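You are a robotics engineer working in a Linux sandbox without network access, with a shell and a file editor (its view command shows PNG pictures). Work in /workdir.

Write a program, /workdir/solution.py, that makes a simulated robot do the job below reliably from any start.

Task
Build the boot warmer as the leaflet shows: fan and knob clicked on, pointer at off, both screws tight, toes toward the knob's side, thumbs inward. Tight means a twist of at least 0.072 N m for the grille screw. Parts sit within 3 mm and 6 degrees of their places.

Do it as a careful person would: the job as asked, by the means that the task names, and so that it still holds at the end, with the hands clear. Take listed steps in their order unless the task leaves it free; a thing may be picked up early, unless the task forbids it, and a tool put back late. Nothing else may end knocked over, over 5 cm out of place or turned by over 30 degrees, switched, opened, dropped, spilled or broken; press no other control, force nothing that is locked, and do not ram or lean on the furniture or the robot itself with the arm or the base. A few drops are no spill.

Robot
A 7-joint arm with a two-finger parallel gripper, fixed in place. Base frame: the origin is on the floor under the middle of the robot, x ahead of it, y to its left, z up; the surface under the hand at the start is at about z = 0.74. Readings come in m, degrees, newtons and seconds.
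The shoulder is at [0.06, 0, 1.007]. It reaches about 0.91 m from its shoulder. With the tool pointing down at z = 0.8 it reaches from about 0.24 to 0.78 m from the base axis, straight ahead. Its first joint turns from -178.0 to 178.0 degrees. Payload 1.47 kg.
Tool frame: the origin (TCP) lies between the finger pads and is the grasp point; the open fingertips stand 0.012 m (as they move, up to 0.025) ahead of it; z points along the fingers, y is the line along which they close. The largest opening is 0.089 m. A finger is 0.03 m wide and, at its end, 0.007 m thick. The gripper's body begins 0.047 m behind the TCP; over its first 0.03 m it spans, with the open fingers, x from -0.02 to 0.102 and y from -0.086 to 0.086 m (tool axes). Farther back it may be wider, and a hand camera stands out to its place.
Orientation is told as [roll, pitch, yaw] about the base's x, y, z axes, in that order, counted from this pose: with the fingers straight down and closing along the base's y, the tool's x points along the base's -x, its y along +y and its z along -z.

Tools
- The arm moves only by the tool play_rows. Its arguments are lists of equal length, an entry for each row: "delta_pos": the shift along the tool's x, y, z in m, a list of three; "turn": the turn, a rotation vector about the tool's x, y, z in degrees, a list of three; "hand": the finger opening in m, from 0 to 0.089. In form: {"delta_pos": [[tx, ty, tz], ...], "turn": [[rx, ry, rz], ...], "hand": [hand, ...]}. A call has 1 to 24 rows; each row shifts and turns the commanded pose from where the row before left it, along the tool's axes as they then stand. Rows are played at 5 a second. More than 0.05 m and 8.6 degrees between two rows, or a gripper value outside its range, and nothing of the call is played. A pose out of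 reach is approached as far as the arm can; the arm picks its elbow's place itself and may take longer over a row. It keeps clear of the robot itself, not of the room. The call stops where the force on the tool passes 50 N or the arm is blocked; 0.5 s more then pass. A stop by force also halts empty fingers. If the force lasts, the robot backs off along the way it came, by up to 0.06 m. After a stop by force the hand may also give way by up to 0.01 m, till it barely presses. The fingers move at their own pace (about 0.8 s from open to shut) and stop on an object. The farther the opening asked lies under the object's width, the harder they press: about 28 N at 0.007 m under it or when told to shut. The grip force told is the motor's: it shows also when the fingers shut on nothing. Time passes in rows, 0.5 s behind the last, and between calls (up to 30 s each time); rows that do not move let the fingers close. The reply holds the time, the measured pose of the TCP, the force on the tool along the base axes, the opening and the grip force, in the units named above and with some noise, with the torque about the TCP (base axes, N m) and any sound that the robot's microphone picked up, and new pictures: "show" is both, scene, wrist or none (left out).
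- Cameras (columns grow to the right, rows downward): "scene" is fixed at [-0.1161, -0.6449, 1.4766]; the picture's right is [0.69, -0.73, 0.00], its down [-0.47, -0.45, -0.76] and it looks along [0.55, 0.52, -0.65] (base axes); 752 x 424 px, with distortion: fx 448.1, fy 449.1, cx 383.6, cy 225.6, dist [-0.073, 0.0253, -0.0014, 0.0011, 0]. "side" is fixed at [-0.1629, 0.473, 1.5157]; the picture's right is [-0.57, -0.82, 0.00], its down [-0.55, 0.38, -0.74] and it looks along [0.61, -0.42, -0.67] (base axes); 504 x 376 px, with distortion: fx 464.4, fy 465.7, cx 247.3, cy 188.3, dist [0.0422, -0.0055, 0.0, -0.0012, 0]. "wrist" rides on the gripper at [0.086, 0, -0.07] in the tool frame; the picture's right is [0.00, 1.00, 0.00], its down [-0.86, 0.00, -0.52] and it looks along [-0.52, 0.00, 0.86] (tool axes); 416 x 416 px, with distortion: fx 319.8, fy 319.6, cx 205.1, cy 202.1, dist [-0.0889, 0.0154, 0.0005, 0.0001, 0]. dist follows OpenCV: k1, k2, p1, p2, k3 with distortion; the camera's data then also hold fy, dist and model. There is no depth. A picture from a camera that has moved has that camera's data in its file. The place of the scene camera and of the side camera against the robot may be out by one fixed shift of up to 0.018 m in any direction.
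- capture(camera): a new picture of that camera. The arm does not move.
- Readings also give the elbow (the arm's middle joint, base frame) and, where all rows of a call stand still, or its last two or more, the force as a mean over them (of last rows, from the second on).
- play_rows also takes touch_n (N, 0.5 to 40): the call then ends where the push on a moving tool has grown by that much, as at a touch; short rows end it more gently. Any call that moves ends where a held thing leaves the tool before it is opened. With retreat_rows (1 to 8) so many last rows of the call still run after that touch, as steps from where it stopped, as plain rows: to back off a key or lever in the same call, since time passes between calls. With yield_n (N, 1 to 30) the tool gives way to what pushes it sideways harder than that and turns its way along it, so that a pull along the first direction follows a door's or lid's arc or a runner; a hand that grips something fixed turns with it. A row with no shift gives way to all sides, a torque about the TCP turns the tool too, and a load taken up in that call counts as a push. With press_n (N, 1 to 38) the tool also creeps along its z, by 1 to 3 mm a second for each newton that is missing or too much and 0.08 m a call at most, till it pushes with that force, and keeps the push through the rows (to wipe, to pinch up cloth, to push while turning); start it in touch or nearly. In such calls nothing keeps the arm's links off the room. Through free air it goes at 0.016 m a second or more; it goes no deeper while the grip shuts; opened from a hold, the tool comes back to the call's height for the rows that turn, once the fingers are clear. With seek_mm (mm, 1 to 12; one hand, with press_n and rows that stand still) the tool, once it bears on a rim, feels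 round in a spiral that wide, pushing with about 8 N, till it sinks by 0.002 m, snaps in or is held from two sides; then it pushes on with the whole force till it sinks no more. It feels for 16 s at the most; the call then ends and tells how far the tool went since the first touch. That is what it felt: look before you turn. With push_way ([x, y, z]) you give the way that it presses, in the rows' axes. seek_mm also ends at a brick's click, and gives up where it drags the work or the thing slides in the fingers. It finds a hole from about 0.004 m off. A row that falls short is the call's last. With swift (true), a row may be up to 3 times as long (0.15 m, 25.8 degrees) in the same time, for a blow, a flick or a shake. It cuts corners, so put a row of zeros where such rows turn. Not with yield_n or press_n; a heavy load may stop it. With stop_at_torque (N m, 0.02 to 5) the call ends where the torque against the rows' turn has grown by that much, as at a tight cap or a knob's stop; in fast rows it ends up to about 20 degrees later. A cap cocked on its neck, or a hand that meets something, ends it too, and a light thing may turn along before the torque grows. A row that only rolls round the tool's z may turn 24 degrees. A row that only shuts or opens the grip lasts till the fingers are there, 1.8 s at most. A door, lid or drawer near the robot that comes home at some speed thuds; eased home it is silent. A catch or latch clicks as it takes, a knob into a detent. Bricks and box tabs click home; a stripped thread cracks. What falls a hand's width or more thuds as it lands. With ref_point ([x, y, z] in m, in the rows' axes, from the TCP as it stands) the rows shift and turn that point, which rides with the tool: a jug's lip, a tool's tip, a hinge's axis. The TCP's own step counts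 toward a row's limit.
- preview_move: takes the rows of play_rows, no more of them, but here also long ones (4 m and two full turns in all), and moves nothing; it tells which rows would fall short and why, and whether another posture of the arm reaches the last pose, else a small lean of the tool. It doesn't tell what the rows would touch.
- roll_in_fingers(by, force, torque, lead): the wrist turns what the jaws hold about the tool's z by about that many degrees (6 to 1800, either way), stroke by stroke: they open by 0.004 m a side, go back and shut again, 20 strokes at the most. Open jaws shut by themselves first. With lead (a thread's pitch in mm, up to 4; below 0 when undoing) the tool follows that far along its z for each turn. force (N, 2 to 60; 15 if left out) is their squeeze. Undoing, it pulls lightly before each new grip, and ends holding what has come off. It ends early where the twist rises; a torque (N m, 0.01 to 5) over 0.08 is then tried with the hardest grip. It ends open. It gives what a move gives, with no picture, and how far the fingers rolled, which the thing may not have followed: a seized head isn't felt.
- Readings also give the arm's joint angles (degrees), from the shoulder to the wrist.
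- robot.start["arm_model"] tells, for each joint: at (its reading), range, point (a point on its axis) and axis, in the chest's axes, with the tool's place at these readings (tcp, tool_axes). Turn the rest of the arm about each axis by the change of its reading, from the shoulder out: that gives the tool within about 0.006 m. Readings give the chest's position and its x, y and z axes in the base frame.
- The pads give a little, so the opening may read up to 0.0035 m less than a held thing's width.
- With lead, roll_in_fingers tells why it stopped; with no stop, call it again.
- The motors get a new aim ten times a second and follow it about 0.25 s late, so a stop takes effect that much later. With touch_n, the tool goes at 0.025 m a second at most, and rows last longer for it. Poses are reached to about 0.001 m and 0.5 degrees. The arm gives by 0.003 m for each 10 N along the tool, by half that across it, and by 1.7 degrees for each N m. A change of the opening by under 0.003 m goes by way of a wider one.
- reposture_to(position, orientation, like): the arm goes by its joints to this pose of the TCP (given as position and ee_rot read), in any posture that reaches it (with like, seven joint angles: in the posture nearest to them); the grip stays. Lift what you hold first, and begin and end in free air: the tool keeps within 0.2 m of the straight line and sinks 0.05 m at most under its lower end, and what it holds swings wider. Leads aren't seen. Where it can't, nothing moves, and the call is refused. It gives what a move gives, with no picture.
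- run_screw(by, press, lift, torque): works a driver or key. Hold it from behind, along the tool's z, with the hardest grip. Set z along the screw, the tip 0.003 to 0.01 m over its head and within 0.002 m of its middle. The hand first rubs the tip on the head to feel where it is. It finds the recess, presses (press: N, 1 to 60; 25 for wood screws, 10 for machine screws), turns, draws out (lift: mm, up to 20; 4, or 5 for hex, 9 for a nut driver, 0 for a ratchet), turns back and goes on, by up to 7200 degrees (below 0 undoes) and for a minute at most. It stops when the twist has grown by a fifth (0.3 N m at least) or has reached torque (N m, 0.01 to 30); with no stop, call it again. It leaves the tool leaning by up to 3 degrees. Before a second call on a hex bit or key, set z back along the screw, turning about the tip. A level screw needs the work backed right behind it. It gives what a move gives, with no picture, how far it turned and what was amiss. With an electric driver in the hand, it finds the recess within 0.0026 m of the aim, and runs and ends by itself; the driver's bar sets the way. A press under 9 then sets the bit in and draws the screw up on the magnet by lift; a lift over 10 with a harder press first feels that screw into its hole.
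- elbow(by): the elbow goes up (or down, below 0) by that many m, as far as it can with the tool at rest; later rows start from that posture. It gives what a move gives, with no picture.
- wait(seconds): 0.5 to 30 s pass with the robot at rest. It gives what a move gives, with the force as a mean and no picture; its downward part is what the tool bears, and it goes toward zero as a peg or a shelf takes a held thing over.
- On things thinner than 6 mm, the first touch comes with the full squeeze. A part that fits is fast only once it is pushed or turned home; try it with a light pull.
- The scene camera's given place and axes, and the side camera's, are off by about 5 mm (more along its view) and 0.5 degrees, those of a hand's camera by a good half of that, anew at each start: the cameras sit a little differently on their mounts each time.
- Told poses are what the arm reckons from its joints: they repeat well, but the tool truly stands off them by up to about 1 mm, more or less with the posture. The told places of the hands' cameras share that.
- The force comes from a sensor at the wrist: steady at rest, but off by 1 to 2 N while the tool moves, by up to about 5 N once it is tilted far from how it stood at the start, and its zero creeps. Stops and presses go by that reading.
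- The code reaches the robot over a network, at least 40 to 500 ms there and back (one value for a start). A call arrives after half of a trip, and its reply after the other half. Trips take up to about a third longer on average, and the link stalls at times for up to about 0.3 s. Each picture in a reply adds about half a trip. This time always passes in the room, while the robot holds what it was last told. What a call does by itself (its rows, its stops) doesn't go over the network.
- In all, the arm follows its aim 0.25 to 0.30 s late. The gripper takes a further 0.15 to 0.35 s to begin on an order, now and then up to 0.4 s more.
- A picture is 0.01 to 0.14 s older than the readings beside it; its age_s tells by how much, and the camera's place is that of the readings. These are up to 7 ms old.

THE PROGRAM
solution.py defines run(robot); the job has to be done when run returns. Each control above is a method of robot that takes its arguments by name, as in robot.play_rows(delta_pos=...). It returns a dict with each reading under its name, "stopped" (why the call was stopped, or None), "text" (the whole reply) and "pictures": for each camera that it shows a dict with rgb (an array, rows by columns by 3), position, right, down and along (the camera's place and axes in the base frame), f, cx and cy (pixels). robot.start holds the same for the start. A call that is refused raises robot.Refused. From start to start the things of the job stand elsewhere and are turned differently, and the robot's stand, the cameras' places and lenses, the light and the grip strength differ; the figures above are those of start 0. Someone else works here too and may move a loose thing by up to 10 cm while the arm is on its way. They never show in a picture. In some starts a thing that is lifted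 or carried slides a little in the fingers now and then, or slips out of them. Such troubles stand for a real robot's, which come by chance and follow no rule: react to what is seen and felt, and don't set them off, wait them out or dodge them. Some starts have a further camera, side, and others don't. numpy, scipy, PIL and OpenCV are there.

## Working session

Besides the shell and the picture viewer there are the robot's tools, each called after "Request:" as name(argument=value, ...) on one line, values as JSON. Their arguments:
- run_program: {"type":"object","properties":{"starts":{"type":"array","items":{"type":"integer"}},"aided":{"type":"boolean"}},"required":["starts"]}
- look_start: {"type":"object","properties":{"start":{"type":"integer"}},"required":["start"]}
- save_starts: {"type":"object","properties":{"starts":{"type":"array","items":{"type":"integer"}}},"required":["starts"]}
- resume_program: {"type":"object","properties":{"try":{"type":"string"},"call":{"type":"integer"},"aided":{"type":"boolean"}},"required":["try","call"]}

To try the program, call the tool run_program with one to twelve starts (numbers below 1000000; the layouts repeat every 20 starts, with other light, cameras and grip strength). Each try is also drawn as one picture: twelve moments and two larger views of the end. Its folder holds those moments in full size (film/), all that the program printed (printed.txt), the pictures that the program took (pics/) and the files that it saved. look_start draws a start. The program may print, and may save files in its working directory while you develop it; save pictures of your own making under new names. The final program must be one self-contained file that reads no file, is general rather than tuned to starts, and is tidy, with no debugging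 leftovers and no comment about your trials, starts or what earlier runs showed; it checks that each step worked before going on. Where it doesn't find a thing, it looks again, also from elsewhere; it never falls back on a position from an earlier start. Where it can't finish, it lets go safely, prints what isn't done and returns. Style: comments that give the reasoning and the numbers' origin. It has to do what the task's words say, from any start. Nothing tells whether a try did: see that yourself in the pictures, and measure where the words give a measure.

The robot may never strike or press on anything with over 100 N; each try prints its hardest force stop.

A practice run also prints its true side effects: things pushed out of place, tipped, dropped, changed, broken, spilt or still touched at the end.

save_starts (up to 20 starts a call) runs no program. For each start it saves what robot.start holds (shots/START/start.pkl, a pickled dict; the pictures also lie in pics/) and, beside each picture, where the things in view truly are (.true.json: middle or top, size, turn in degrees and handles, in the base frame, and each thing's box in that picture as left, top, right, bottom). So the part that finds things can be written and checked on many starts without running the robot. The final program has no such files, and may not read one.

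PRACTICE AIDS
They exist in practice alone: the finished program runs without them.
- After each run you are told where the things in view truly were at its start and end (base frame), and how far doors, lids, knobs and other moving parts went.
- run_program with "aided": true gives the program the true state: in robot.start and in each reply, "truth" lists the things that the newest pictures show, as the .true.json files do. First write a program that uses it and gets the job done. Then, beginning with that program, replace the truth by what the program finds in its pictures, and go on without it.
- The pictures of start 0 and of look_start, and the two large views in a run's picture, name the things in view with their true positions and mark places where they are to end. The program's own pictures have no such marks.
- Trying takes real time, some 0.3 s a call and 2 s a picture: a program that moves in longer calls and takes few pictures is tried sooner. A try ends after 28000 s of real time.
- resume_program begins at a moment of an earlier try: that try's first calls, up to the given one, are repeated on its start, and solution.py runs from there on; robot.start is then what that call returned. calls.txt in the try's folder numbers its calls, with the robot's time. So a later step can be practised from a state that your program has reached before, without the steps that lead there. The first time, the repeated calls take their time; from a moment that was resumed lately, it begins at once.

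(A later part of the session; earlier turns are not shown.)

```bash
cd /workdir && ls && wc -l src/*.py && cat src/a_geom.py src/b0_hand.py src/c_edges.py
```

```text
C.sh
L.sh
__pycache__
bcal.py
build.py
camlib.py
cstat.py
devlib.py
devtail.py
drvlib.py
ed.py
lib.py
m1.py
m2.py
m3.py
m4.py
mfit.py
mont.py
ov.py
pics
res.py
runs
shots
sl.sh
solution.py
src
start0
t1.py
t2.py
t3.py
t4.py
t5.py
t6.py
t7.py
t8.py
t9.py
v
x_drop.py
x_drv.py
x_log.py
x_res.py
   158 src/a_geom.py
    55 src/b0_hand.py
   291 src/c_edges.py
   132 src/d_parts.py
   336 src/e_find.py
   158 src/f_arm.py
   275 src/g_plan.py
    31 src/h_steps.py
   286 src/i_handling.py
   432 src/j_job.py
  2154 total
import collections
import functools
import itertools

import cv2
import numpy as np
from scipy.spatial import ConvexHull
from scipy.spatial.transform import Rotation

MM = 0.001
UP = np.array([0.0, 0.0, 1.0])


# ---------------------------------------------------------------- geometry
# A pose is a 4 x 4 matrix. Lengths are in m and angles in degrees.

def pose(position=(0, 0, 0), axes=None):
    out = np.eye(4)
    out[:3, 3] = position
    if axes is not None:
        out[:3, :3] = axes
    return out


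def rotation(vector):
    """The matrix of a rotation vector in degrees."""
    return cv2.Rodrigues(np.radians(np.asarray(vector, float)))[0]


def rotation_vector(axes):
    return Rotation.from_matrix(axes).as_rotvec(degrees=True)


def spin(yaw, position=(0, 0, 0)):
    return pose(position, rotation([0, 0, yaw]))


def inverse(frame):
    return pose(-frame[:3, :3].T @ frame[:3, 3], frame[:3, :3].T)


def carry(frame, points):
    """Points given in a frame, told in the frame's parent."""
    return np.asarray(points, float) @ frame[:3, :3].T + frame[:3, 3]


def shifted(frame, by):
    return pose(frame[:3, 3] + by, frame[:3, :3])


def heading(vector):
    return np.degrees(np.arctan2(vector[1], vector[0]))


def wrap(angle, period=360.0):
    return (angle + period / 2) % period - period / 2


def unit(vector):
    return vector / np.linalg.norm(vector, axis=-1, keepdims=True)


def angle_between(a, b):
    return np.degrees(np.arccos(np.clip(unit(np.asarray(a, float)) @ unit(np.asarray(b, float)), -1, 1)))


def apart(a, b):
    """The level distance between two poses."""
    return np.linalg.norm(a[:2, 3] - b[:2, 3])


def nudged(frame, step):
    """The pose shifted by step[:3] and turned about its origin by step[3:] (radians), in the parent's axes."""
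    return pose(frame[:3, 3] + step[:3], rotation(np.degrees(step[3:])) @ frame[:3, :3])


class Solid:
    """A convex body: its corners, its face planes, and its edges with the two faces that meet in each."""

    def __init__(self, points):
        points = np.asarray(points, float)
        hull = ConvexHull(points)
        self.corners, self.triangles = points[hull.vertices], points[hull.simplices]
        self.planes = np.unique(hull.equations.round(6), axis=0)
        ends, faces = [], []
        for face, (simplex, neighbours) in enumerate(zip(hull.simplices, hull.neighbors)):
            for opposite, other in enumerate(neighbours):
                pair = hull.equations[[face, other], :3]
                if other > face and pair[0] @ pair[1] < 0.99999:
                    ends.append(points[np.delete(simplex, opposite)])
                    faces.append(pair)
        self.ends, self.faces = np.array(ends), np.array(faces)

    def distance(self, points):
        """How far points lie outside; near corners it tells too little, which errs on the safe side."""
        return (points @ self.planes[:, :3].T + self.planes[:, 3]).max(-1)

    def surface(self, spacing):
        """Points all over the body, about spacing apart."""
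        points = [self.corners]
        for a, b, c in self.triangles:
            count = int(np.ceil(1.5 * max(np.linalg.norm([b - a, c - a, c - b], axis=1)) / spacing))
            s, t = (grid.ravel() for grid in np.meshgrid(*[np.linspace(0, 1, count + 1)] * 2))
            points.append((a + np.outer(s, b - a) + np.outer(t, c - a))[s + t < 1.001])
        points = np.vstack(points)
        kept = np.unique(np.round(points / spacing).astype(int), axis=0, return_index=True)[1]
        return np.vstack([self.corners, points[kept]])

    def entry(self, eye, points, swell):
        """At what share of the way from the eye to each point the body, grown by swell, begins; 1 if it is not met."""
        start = self.planes[:, :3] @ eye + self.planes[:, 3] - swell
        slope = (points - eye) @ self.planes[:, :3].T
        crossing = -start / np.where(np.abs(slope) < 1e-12, 1e-12, slope)
        enter = np.where(slope < 0, crossing, 0).max(1)
        leave = np.where(slope >= 0, crossing, 1).min(1)
        return np.where(enter < np.minimum(leave, 1), enter, 1)

    def hides(self, eye, points, swell):
        return self.entry(eye, points, swell) < 1


def oblong(width, depth, z, radius=0.0, x=0.0, y=0.0, steps=3):
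    """The corners (m) of a level rectangle given in mm, rounded by radius, counter-clockwise."""
    points = []
    for quarter, (sx, sy) in enumerate([(1, 1), (-1, 1), (-1, -1), (1, -1)]):
        for angle in np.radians(90 * quarter + np.linspace(0, 90, steps + 1 if radius else 1)):
            points.append([x + sx * (width / 2 - radius) + radius * np.cos(angle),
                           y + sy * (depth / 2 - radius) + radius * np.sin(angle), z])
    return np.array(points) * MM


def circle(diameter, z, x=0.0, y=0.0, steps=20):
    angles = np.linspace(0, 2 * np.pi, steps, endpoint=False)
    return np.stack([x + diameter / 2 * np.cos(angles), y + diameter / 2 * np.sin(angles),
                     np.full(steps, z)], 1) * MM


def loft(*outlines):
    return Solid(np.vstack(outlines))


def block(width, depth, low, high, radius=0.0, x=0.0, y=0.0):
    return loft(oblong(width, depth, low, radius, x, y), oblong(width, depth, high, radius, x, y))


def cylinder(diameter, low, high, x=0.0, y=0.0):
    return loft(circle(diameter, low, x, y), circle(diameter, high, x, y))


def along_edges(ends, spacing):
    """Evenly spread points on line segments: the points, their directions, and each one's segment."""
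    span = ends[:, 1] - ends[:, 0]
    length = np.linalg.norm(span, axis=1)
    total = np.cumsum(length)
    at = np.arange(spacing / 2, total[-1], spacing) if len(ends) else np.zeros(0)
    index = np.searchsorted(total, at)
    way = span[index] / length[index, None]
    return ends[index, 1] - way * (total[index] - at)[:, None], way, index
# ---------------------------------------------------------------- the hand's shape
# Sizes are in mm in the tool frame, from the robot's description and from pictures of the hand.

SHOULDER = np.array([0.06, 0.0, 1.007])
WIDE_OPEN = 0.089
CAMERA = pose([0.0862, 0.0, -0.0695], rotation([0, -31.14, 0]) @ rotation([0, 0, 90]))  # the hand camera's told place
PAD_HALF_WIDTH, PAD_LENGTH, PALM = 15 * MM, 42 * MM, -46.5 * MM
# The palm, the housing, the camera, its bracket, and a box opposite the camera.
BODY = [block(42, 108, -80, -46.5), cylinder(84, -250, -77), block(40, 36, -102, -64, x=90), block(50, 20, -140, -85, x=58),
        block(24, 40, -140, -86, x=-48)]


def tip_depth(opening):
    """How far the fingertips stand ahead of the TCP. They ride on 55 mm links: 12 mm open, 25 mm shut."""
    return 0.012 + 0.055 * (np.sqrt(1 - ((opening / 2 - 0.009) / 0.055) ** 2) - 0.7643)


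@functools.cache
def fingers_at(millimetres):
    half, tip = millimetres / 2, tip_depth(millimetres * MM) / MM
    pads = [solid for side in (-1, 1) for solid in (block(30, 7, tip - 42, tip, y=side * (half + 3.5)),
                                                    block(30, 14, tip - 42, tip - 7, y=side * (half + 7.5)))]
    links = [loft(oblong(22, 17, tip - 40, y=side * (half + 10)), oblong(22, 17, tip - 54, y=side * (half + 10)),
                  oblong(22, 1, tip - 72, y=side * (half + 41)), oblong(22, 1, tip - 84, y=side * (half + 41)),
                  oblong(22, 14, -62, y=side * 20)) for side in (-1, 1)]
    return pads, links


def finger_solids(opening):
    return sum(fingers_at(round(opening / MM)), [])


class OpenFingers:
    """The straight stretches of the open fingers' outline, as the hand camera sees it."""

    middle, radius = np.zeros(3), 0.05

    def __init__(self, opening):
        inner = opening / 2 / MM
        ends = MM * np.array([[[14.7, inner + 8.3, 8.7], [14.7, inner + 8.3, -4.3]], [[14.7, inner + 3, 10.7], [14.7, inner + 7.6, 10.7]],
                              [[10.5, inner, 9.5], [-10.5, inner, 9.5]], [[-13.5, inner, 5.5], [-13.5, inner, -24.5]],
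                              [[14.7, inner + 9.3, -9.3], [14.7, inner + 9.3, -16.3]]])
        self.ends = np.concatenate([ends, ends * [1, -1, 1]])

    def edges(self, eye, spacing):
        points = np.concatenate([np.linspace(*ends, 12) for ends in self.ends])
        return points, np.repeat(unit(self.ends[:, 1] - self.ends[:, 0]), 12, 0), np.zeros(len(points))


@functools.cache
def hand_points(millimetres):
    """Groups of points all over the hand, each with the room that it needs for being sparse and less well known."""
    pads, links = fingers_at(millimetres)
    return [(np.vstack([solid.surface(spacing * MM) for solid in solids]), extra * MM)
            for solids, spacing, extra in [(pads, 3.5, 0), (links, 6, 1), (BODY[:1], 6, 0), (BODY[1:], 12, 6)]]


# ---------------------------------------------------------------- pictures and edge fitting

# The wood's usual tint (see Picture.tint), and the parts' hues against it as measured in the hand camera.
WOOD = np.array([0.22, 0.36, 4.7])
TINTS = {"grey": (-0.19, -0.28), "blue": (-0.6, -0.85), "purple": (0.25, -1.05), "orange": (0.43, 0.5),
         "yellow": (-0.04, 0.8), "green": (-0.85, 0.19)}


def ramp(value, none, full):
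    return np.clip((value - none) / (full - none), 0, 1)


class Picture:
    """A picture with its camera. frame is the camera's pose: x right, y down, z along the view."""

    def __init__(self, data, opening=None):
        self.data, self.rgb = data, np.asarray(data["rgb"])[..., :3]
        self.size = np.array(self.rgb.shape[1::-1])
        self.focal = np.array([data["f"], data.get("fy", data["f"])], float)
        self.centre = np.array([data["cx"], data["cy"]], float)
        self.dist = np.array(data.get("dist", [0] * 5), float)
        axes = Rotation.from_matrix(np.array([data["right"], data["down"], data["along"]]).T).as_matrix()
        self.told = pose(data["position"], axes)
        self.frame = self.told
        self.opening = opening  # given for a picture in which the fingers are in the way
        self.tool = None if opening is None else self.told @ inverse(CAMERA)
        self.cache = {}

    @property
    def eye(self):
        return self.frame[:3, 3]

    def project(self, points):
        seen = (np.asarray(points, float) - self.eye) @ self.frame[:3, :3]
        depth = np.maximum(seen[..., 2], 1e-3)
        x, y = np.clip(seen[..., 0] / depth, -3, 3), np.clip(seen[..., 1] / depth, -3, 3)
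        k1, k2, p1, p2, k3 = self.dist
        r2 = np.minimum(x * x + y * y, 1.5)  # the lens polynomial means nothing far outside the picture
        gain = 1 + r2 * (k1 + r2 * (k2 + r2 * k3))
        return np.stack([x * gain + 2 * p1 * x * y + p2 * (r2 + 2 * x * x),
                         y * gain + p1 * (r2 + 2 * y * y) + 2 * p2 * x * y], -1) * self.focal + self.centre

    def rays(self, pixels):
        flat = (np.asarray(pixels, float).reshape(-1, 1, 2) - self.centre) / self.focal
        flat = cv2.undistortPoints(flat, np.eye(3), self.dist).reshape(-1, 2)
        return unit(np.c_[flat, np.ones(len(flat))] @ self.frame[:3, :3].T)

    def on_level(self, pixels, z):
        rays = self.rays(pixels)
        return self.eye + rays * ((z - self.eye[2]) / np.minimum(rays[:, 2:], -1e-3))

    def paint(self, mask, corners, value=1):
        """Fills the outline of a convex body's corners into a mask."""
        if np.all((corners - self.eye) @ self.frame[:3, 2] > 0.01):
            outline = cv2.convexHull((self.project(corners) * 8).round().astype(np.int32))
            cv2.fillConvexPoly(mask, outline, value, shift=3)

    def overlap(self, shape, frame, other, where):
        """Whether the spheres round two shapes overlap as seen from here."""
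        one, two = carry(frame, shape.middle) - self.eye, carry(where, other.middle) - self.eye
        spans = np.arcsin(np.minimum([shape.radius / np.linalg.norm(one), other.radius / np.linalg.norm(two)], 1))
        return spans[1] > 1.5 or angle_between(one, two) < np.degrees(spans.sum())

    def shows(self, points):
        """Which points lie in the picture, clear of the fingers."""
        return ((points - self.eye) @ self.frame[:3, 2] > 0.02) & (self.sample(self.clear, self.project(points)) > 0)

    @property
    def clear(self):
        """1 where the picture is not taken up by the robot's own fingers."""
        if "clear" not in self.cache:
            mask = np.zeros(self.rgb.shape[:2], np.uint8)
            if self.tool is not None:
                for solid in finger_solids(self.opening):
                    self.paint(mask, carry(self.tool, solid.corners))
            self.cache["clear"] = 1 - cv2.dilate(mask, np.ones((7, 7), np.uint8))
        return self.cache["clear"]

    def sample(self, image, pixels):
        """Values of an image between its pixels; 0 outside it."""
        flat = np.asarray(pixels, np.float32).reshape(-1, 2)
        padded = np.zeros((-(-max(len(flat), 1) // 1024) * 1024, 2), np.float32)
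        padded[:len(flat)] = flat
        values = cv2.remap(image, padded.reshape(-1, 1024, 2), None, cv2.INTER_LINEAR)
        return values.reshape((-1,) + image.shape[2:])[:len(flat)].reshape(pixels.shape[:-1] + image.shape[2:])

    @property
    def opponent(self):
        """Brightness and two colour differences. Brightness counts half, since shadows change it most."""
        if "opponent" not in self.cache:
            mix = np.array([[0.17, 0.17, 0.16], [0.8, -1.0, 0.0], [0.0, 0.72, -1.0]], np.float32)
            self.cache["opponent"] = cv2.GaussianBlur(self.rgb.astype(np.float32) @ mix.T, (0, 0), 0.7)
        return self.cache["opponent"]

    @property
    def tint(self):
        """log(R/G), log(G/B) and log brightness, each less the wood's, which takes out colour cast and exposure."""
        if "tint" not in self.cache:
            logs = np.log(cv2.GaussianBlur(self.rgb.astype(np.float32), (0, 0), 0.7) + 6)
            tint = np.dstack([logs[..., 0] - logs[..., 1], logs[..., 1] - logs[..., 2], logs.mean(2)])
            woody = np.all(np.abs(tint - WOOD) < [0.15, 0.2, 0.9], 2)
            self.cache["tint"] = tint - (np.median(tint[woody], 0) if woody.mean() > 0.04 else WOOD).astype(np.float32)
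        return self.cache["tint"]

    def likeness(self, colour):
        """From 0 to 1 for each pixel, how much it looks like that colour."""
        if colour not in self.cache:
            hue, light = self.tint[..., :2], self.tint[..., 2]
            if colour in ("wood", "pale"):
                value = ramp(np.linalg.norm(hue - np.float32([0.02, 0.04]), axis=2), 0.28, 0.18)
                if colour == "pale":
                    around = cv2.medianBlur(np.uint8(np.clip(128 + 80 * np.where(value > 0.5, light, 0), 0, 255)), 121)
                    value = value * ramp(light - (around.astype(np.float32) - 128) / 80, 0.08, 0.25)
            else:
                aim = np.float32(TINTS["grey" if colour == "dark" else colour])
                along = hue @ aim / (aim @ aim)
                aside = np.linalg.norm(hue - along[..., None] * aim, axis=2)
                if colour in ("grey", "dark"):
                    value = ramp(along, 0.35, 0.7) * ramp(along, 2.0, 1.6) * ramp(aside, 0.22, 0.12)
                    value = value * (ramp(light, -1.1, -0.7) if colour == "grey" else ramp(light, -0.2, -0.5))
                else:
                    start = 0.45 if colour == "blue" else 0.25  # grey lies a third of the way from wood to blue
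                    value = ramp(along, start, start + 0.25) * ramp(aside / np.maximum(along, 0.3) / np.linalg.norm(aim), 0.45, 0.25)
            self.cache[colour] = value.astype(np.float32)
        return self.cache[colour]


class Mark:
    """A closed line on a level face. sign is 1 if it is darker inside, -1 if lighter, 0 if either."""

    def __init__(self, outline, sign=0, facing=1):
        self.ends = np.stack([outline, np.roll(outline, -1, 0)], 1)
        self.sign, self.facing = sign, facing
        self.middle, self.radius = outline.mean(0), np.linalg.norm(outline - outline.mean(0), axis=1).max()

    def edges(self, eye, spacing):
        points, ways, _ = along_edges(self.ends, spacing)
        return points, ways * self.facing, np.full(len(points), self.sign)


class Shape:
    """A thing as convex solids, with marks drawn on them."""

    def __init__(self, solids, marks=()):
        self.solids, self.marks = list(solids), list(marks)
        self.corners = np.vstack([solid.corners for solid in self.solids])
        self.middle = (self.corners.min(0) + self.corners.max(0)) / 2
        self.radius = np.linalg.norm(self.corners - self.middle, axis=1).max()

    def skin(self):
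        return np.vstack([solid.surface(np.clip(self.radius / 10, 2 * MM, 5 * MM)) for solid in self.solids])

    def distance(self, points):
        return np.min([solid.distance(points) for solid in self.solids], 0)

    def edges(self, eye, spacing):
        """Points on the outlines, sharp creases and marks seen from eye: points, directions, signs."""
        found = []
        for solid in self.solids:
            front = np.einsum("efk,ek->ef", solid.faces, eye - solid.ends[:, 0]) > 0
            sharp = np.einsum("ek,ek->e", solid.faces[:, 0], solid.faces[:, 1]) < 0.3
            ends = solid.ends[(front[:, 0] != front[:, 1]) | (front.all(1) & sharp)]
            points, ways, _ = along_edges(ends, spacing)
            seen = np.ones(len(points), bool)
            for other in self.solids:
                if other is not solid:
                    seen &= ~other.hides(eye, points, 0.3 * MM)
            found.append((points[seen], ways[seen], np.zeros(seen.sum())))
        for mark in self.marks:
            if (eye[2] - mark.ends[0, 0, 2]) * mark.facing > 0.25 * np.linalg.norm(eye - mark.ends[0, 0]):
                points, ways, signs = mark.edges(eye, spacing)
                seen = np.ones(len(points), bool)
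                for solid in self.solids:
                    seen &= ~solid.hides(eye, points + mark.facing * 0.3 * MM * UP, 0)
                found.append((points[seen], ways[seen], signs[seen]))
        return [np.concatenate(column) for column in zip(*found)]


class Tracing:
    """The edges that a picture shows on a thing, in the tool frame. It stands in for the thing's shape where only
    a change of pose is asked for: the shape then has to give no more than the edges' rough distances."""

    def __init__(self, picture, shape, frame):
        slopes = np.stack([cv2.Sobel(picture.opponent, -1, dx, 1 - dx, scale=1 / 8) for dx in (1, 0)], -1)
        strongest = np.take_along_axis(slopes, np.linalg.norm(slopes, axis=3).argmax(2)[..., None, None], 2)[:, :, 0]
        lines = cv2.Canny(*[np.int16(10 * strongest[..., axis]) for axis in (0, 1)], 20, 30, L2gradient=True) * picture.clear
        pixels = np.argwhere(lines)[:, ::-1].astype(float)
        eye, rays = carry(inverse(frame), picture.eye), picture.rays(pixels) @ frame[:3, :3]
        depths = np.min([solid.entry(eye, eye + rays, 1.2 * MM) for solid in shape.solids], 0)
        pixels, depths = pixels[depths < 1], depths[depths < 1, None] + 2 * MM
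        normals = unit(picture.sample(strongest, pixels))
        before, mid, after = (np.linalg.norm(picture.sample(strongest, pixels + k * normals), axis=1) for k in (-1, 0, 1))
        pixels += normals * 0.5 * np.clip((before - after) / np.minimum(before - 2 * mid + after, -1e-6), -1, 1)[:, None]
        self.points, beside = (carry(inverse(picture.tool), picture.eye + depths * picture.rays(at))
                               for at in (pixels, pixels + normals[:, ::-1] * [1, -1]))
        self.ways, self.middle, self.radius = unit(beside - self.points), np.zeros(3), shape.radius

    def edges(self, eye, spacing):
        return self.points, self.ways, np.zeros(len(self.points))

    def agreement(self, picture, frame):
        """The share of the edges that a picture bears out. Only those count that would show a slide between the pads."""
        edges = Edges(picture, self, frame, 2)
        agreed = np.minimum(2 * edges.weights, 1) * np.exp(-0.5 * (edges.offsets / 0.8) ** 2)
        return agreed @ np.abs(edges.normals[:, 1]) / max(np.abs(self.ways[:, 1]).sum(), 1)


class Edges:
    """A shape's edge points in one picture, each with the offset (px) to the edge that the picture shows there."""

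    def __init__(self, picture, shape, frame, reach, others=()):
        eye = carry(inverse(frame), picture.eye)
        spacing = max(3.0 * np.linalg.norm(eye - shape.middle) / picture.focal[0], shape.radius / 60)
        points, ways, signs = shape.edges(eye, spacing)
        placed = carry(frame, points)
        pixels = picture.project(placed)
        along = picture.project(placed + 1e-4 * ways @ frame[:3, :3].T) - pixels
        use = np.all((pixels > 5) & (pixels < picture.size - 6), 1) & (np.linalg.norm(along, axis=1) > 1e-4)
        screens = [(other.solids, where, 1.5 * MM) for other, where in others if picture.overlap(shape, frame, other, where)]
        screens += [] if picture.tool is None else [(finger_solids(picture.opening), picture.tool, 0.6 * MM)]
        for solids, where, swell in screens:
            back = inverse(where)
            for solid in solids:
                use &= ~solid.hides(carry(back, picture.eye), carry(back, placed), swell)
        self.picture, self.points, pixels, along = picture, points[use], pixels[use], unit(along[use])
        self.normals = np.stack([-along[:, 1], along[:, 0]], 1)

        steps = np.arange(-reach - 1.5, reach + 1.51, 0.5)
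        grid = pixels[:, None] + steps[:, None] * self.normals[:, None]
        profile = sum(picture.sample(picture.opponent, grid + k * along[:, None]) for k in (-1, 0, 1)) / 3
        slope, steps = (profile[:, 3:] - profile[:, :-3]) / 1.5, (steps[3:] + steps[:-3]) / 2
        signs = signs[use, None]
        strength = np.where(signs == 0, np.linalg.norm(slope, axis=2), 2 * signs * slope[..., 0])
        left, mid, right = strength[:, :-2], strength[:, 1:-1], strength[:, 2:]
        # Of several edges the nearer is preferred, unless a farther one is much stronger.
        merit = np.sqrt(np.maximum(mid, 0)) * np.exp(-0.5 * (steps[1:-1] / reach) ** 2) * ((mid >= left) & (mid > right))
        best, rows = merit.argmax(1), np.arange(len(pixels))
        left, mid, right = left[rows, best], mid[rows, best], right[rows, best]
        self.offsets = steps[best + 1] + 0.25 * np.clip((left - right) / np.minimum(left - 2 * mid + right, -1e-6), -1, 1)
        self.targets = pixels + self.offsets[:, None] * self.normals
        # Grain makes slopes of up to 2 grey levels per pixel; from 8 on an edge counts in full.
        self.weights = np.clip((mid - 2) / 6, 0, 1) * (merit[rows, best] > 0)

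    def misses(self, frame):
        return np.einsum("nk,nk->n", self.picture.project(carry(frame, self.points)) - self.targets, self.normals)


LEVEL = np.eye(6)[[0, 1, 5]]  # the ways a thing can move on a level surface


def robust_step(misses, weights, count, scale, stiffness):
    """Gauss-Newton with Cauchy weights on misses(step); stiffness pulls each parameter toward no change."""
    step = np.zeros(count)
    rest = misses(step)
    slopes = np.stack([(misses(1e-5 * way) - rest) / 1e-5 for way in np.eye(count)], 1)
    for _ in range(6):
        weighted = slopes.T * (weights / (1 + ((rest + slopes @ step) / scale) ** 2))
        step = -np.linalg.solve(weighted @ slopes + np.diag(stiffness), weighted @ rest)
    return step


def borne_out(shape, frame, pictures, others=()):
    """The share of a shape's visible edge that the pictures bear out to within 1 px."""
    edges = [Edges(picture, shape, frame, 2, others) for picture in pictures]
    agreed = np.concatenate([np.minimum(2 * e.weights, 1) * (np.abs(e.offsets) < 1) for e in edges])
    return agreed.mean() if len(agreed) else 0.0


def fit(shape, frame, pictures, freedom=LEVEL, reaches=(5, 3, 2, 2), others=()):
    """Moves a pose along the given freedoms till the shape's edges lie on those in the pictures.

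    Gives the pose and the share of the shape's visible edge that the pictures bear out to within 1 px.
    """
    # What the edges leave undecided stays as it is: 10 mm or 0.5 rad cost as much as one pixel.
    stiffness = np.abs(freedom) @ np.array([1e4] * 3 + [4.0] * 3)
    for reach in reaches:
        edges = [Edges(picture, shape, frame, reach, others) for picture in pictures]
        weights = np.concatenate([e.weights for e in edges])
        if weights.sum() < 4:
            return frame, 0.0

        def misses(step):
            return np.concatenate([e.misses(nudged(frame, step @ freedom)) for e in edges])

        step = robust_step(misses, weights, len(freedom), max(0.5, reach / 4), stiffness)
        share = np.mean(np.minimum(2 * weights, 1) * (np.abs(misses(step)) < 1))
        frame = nudged(frame, step @ freedom)
    return frame, share
```

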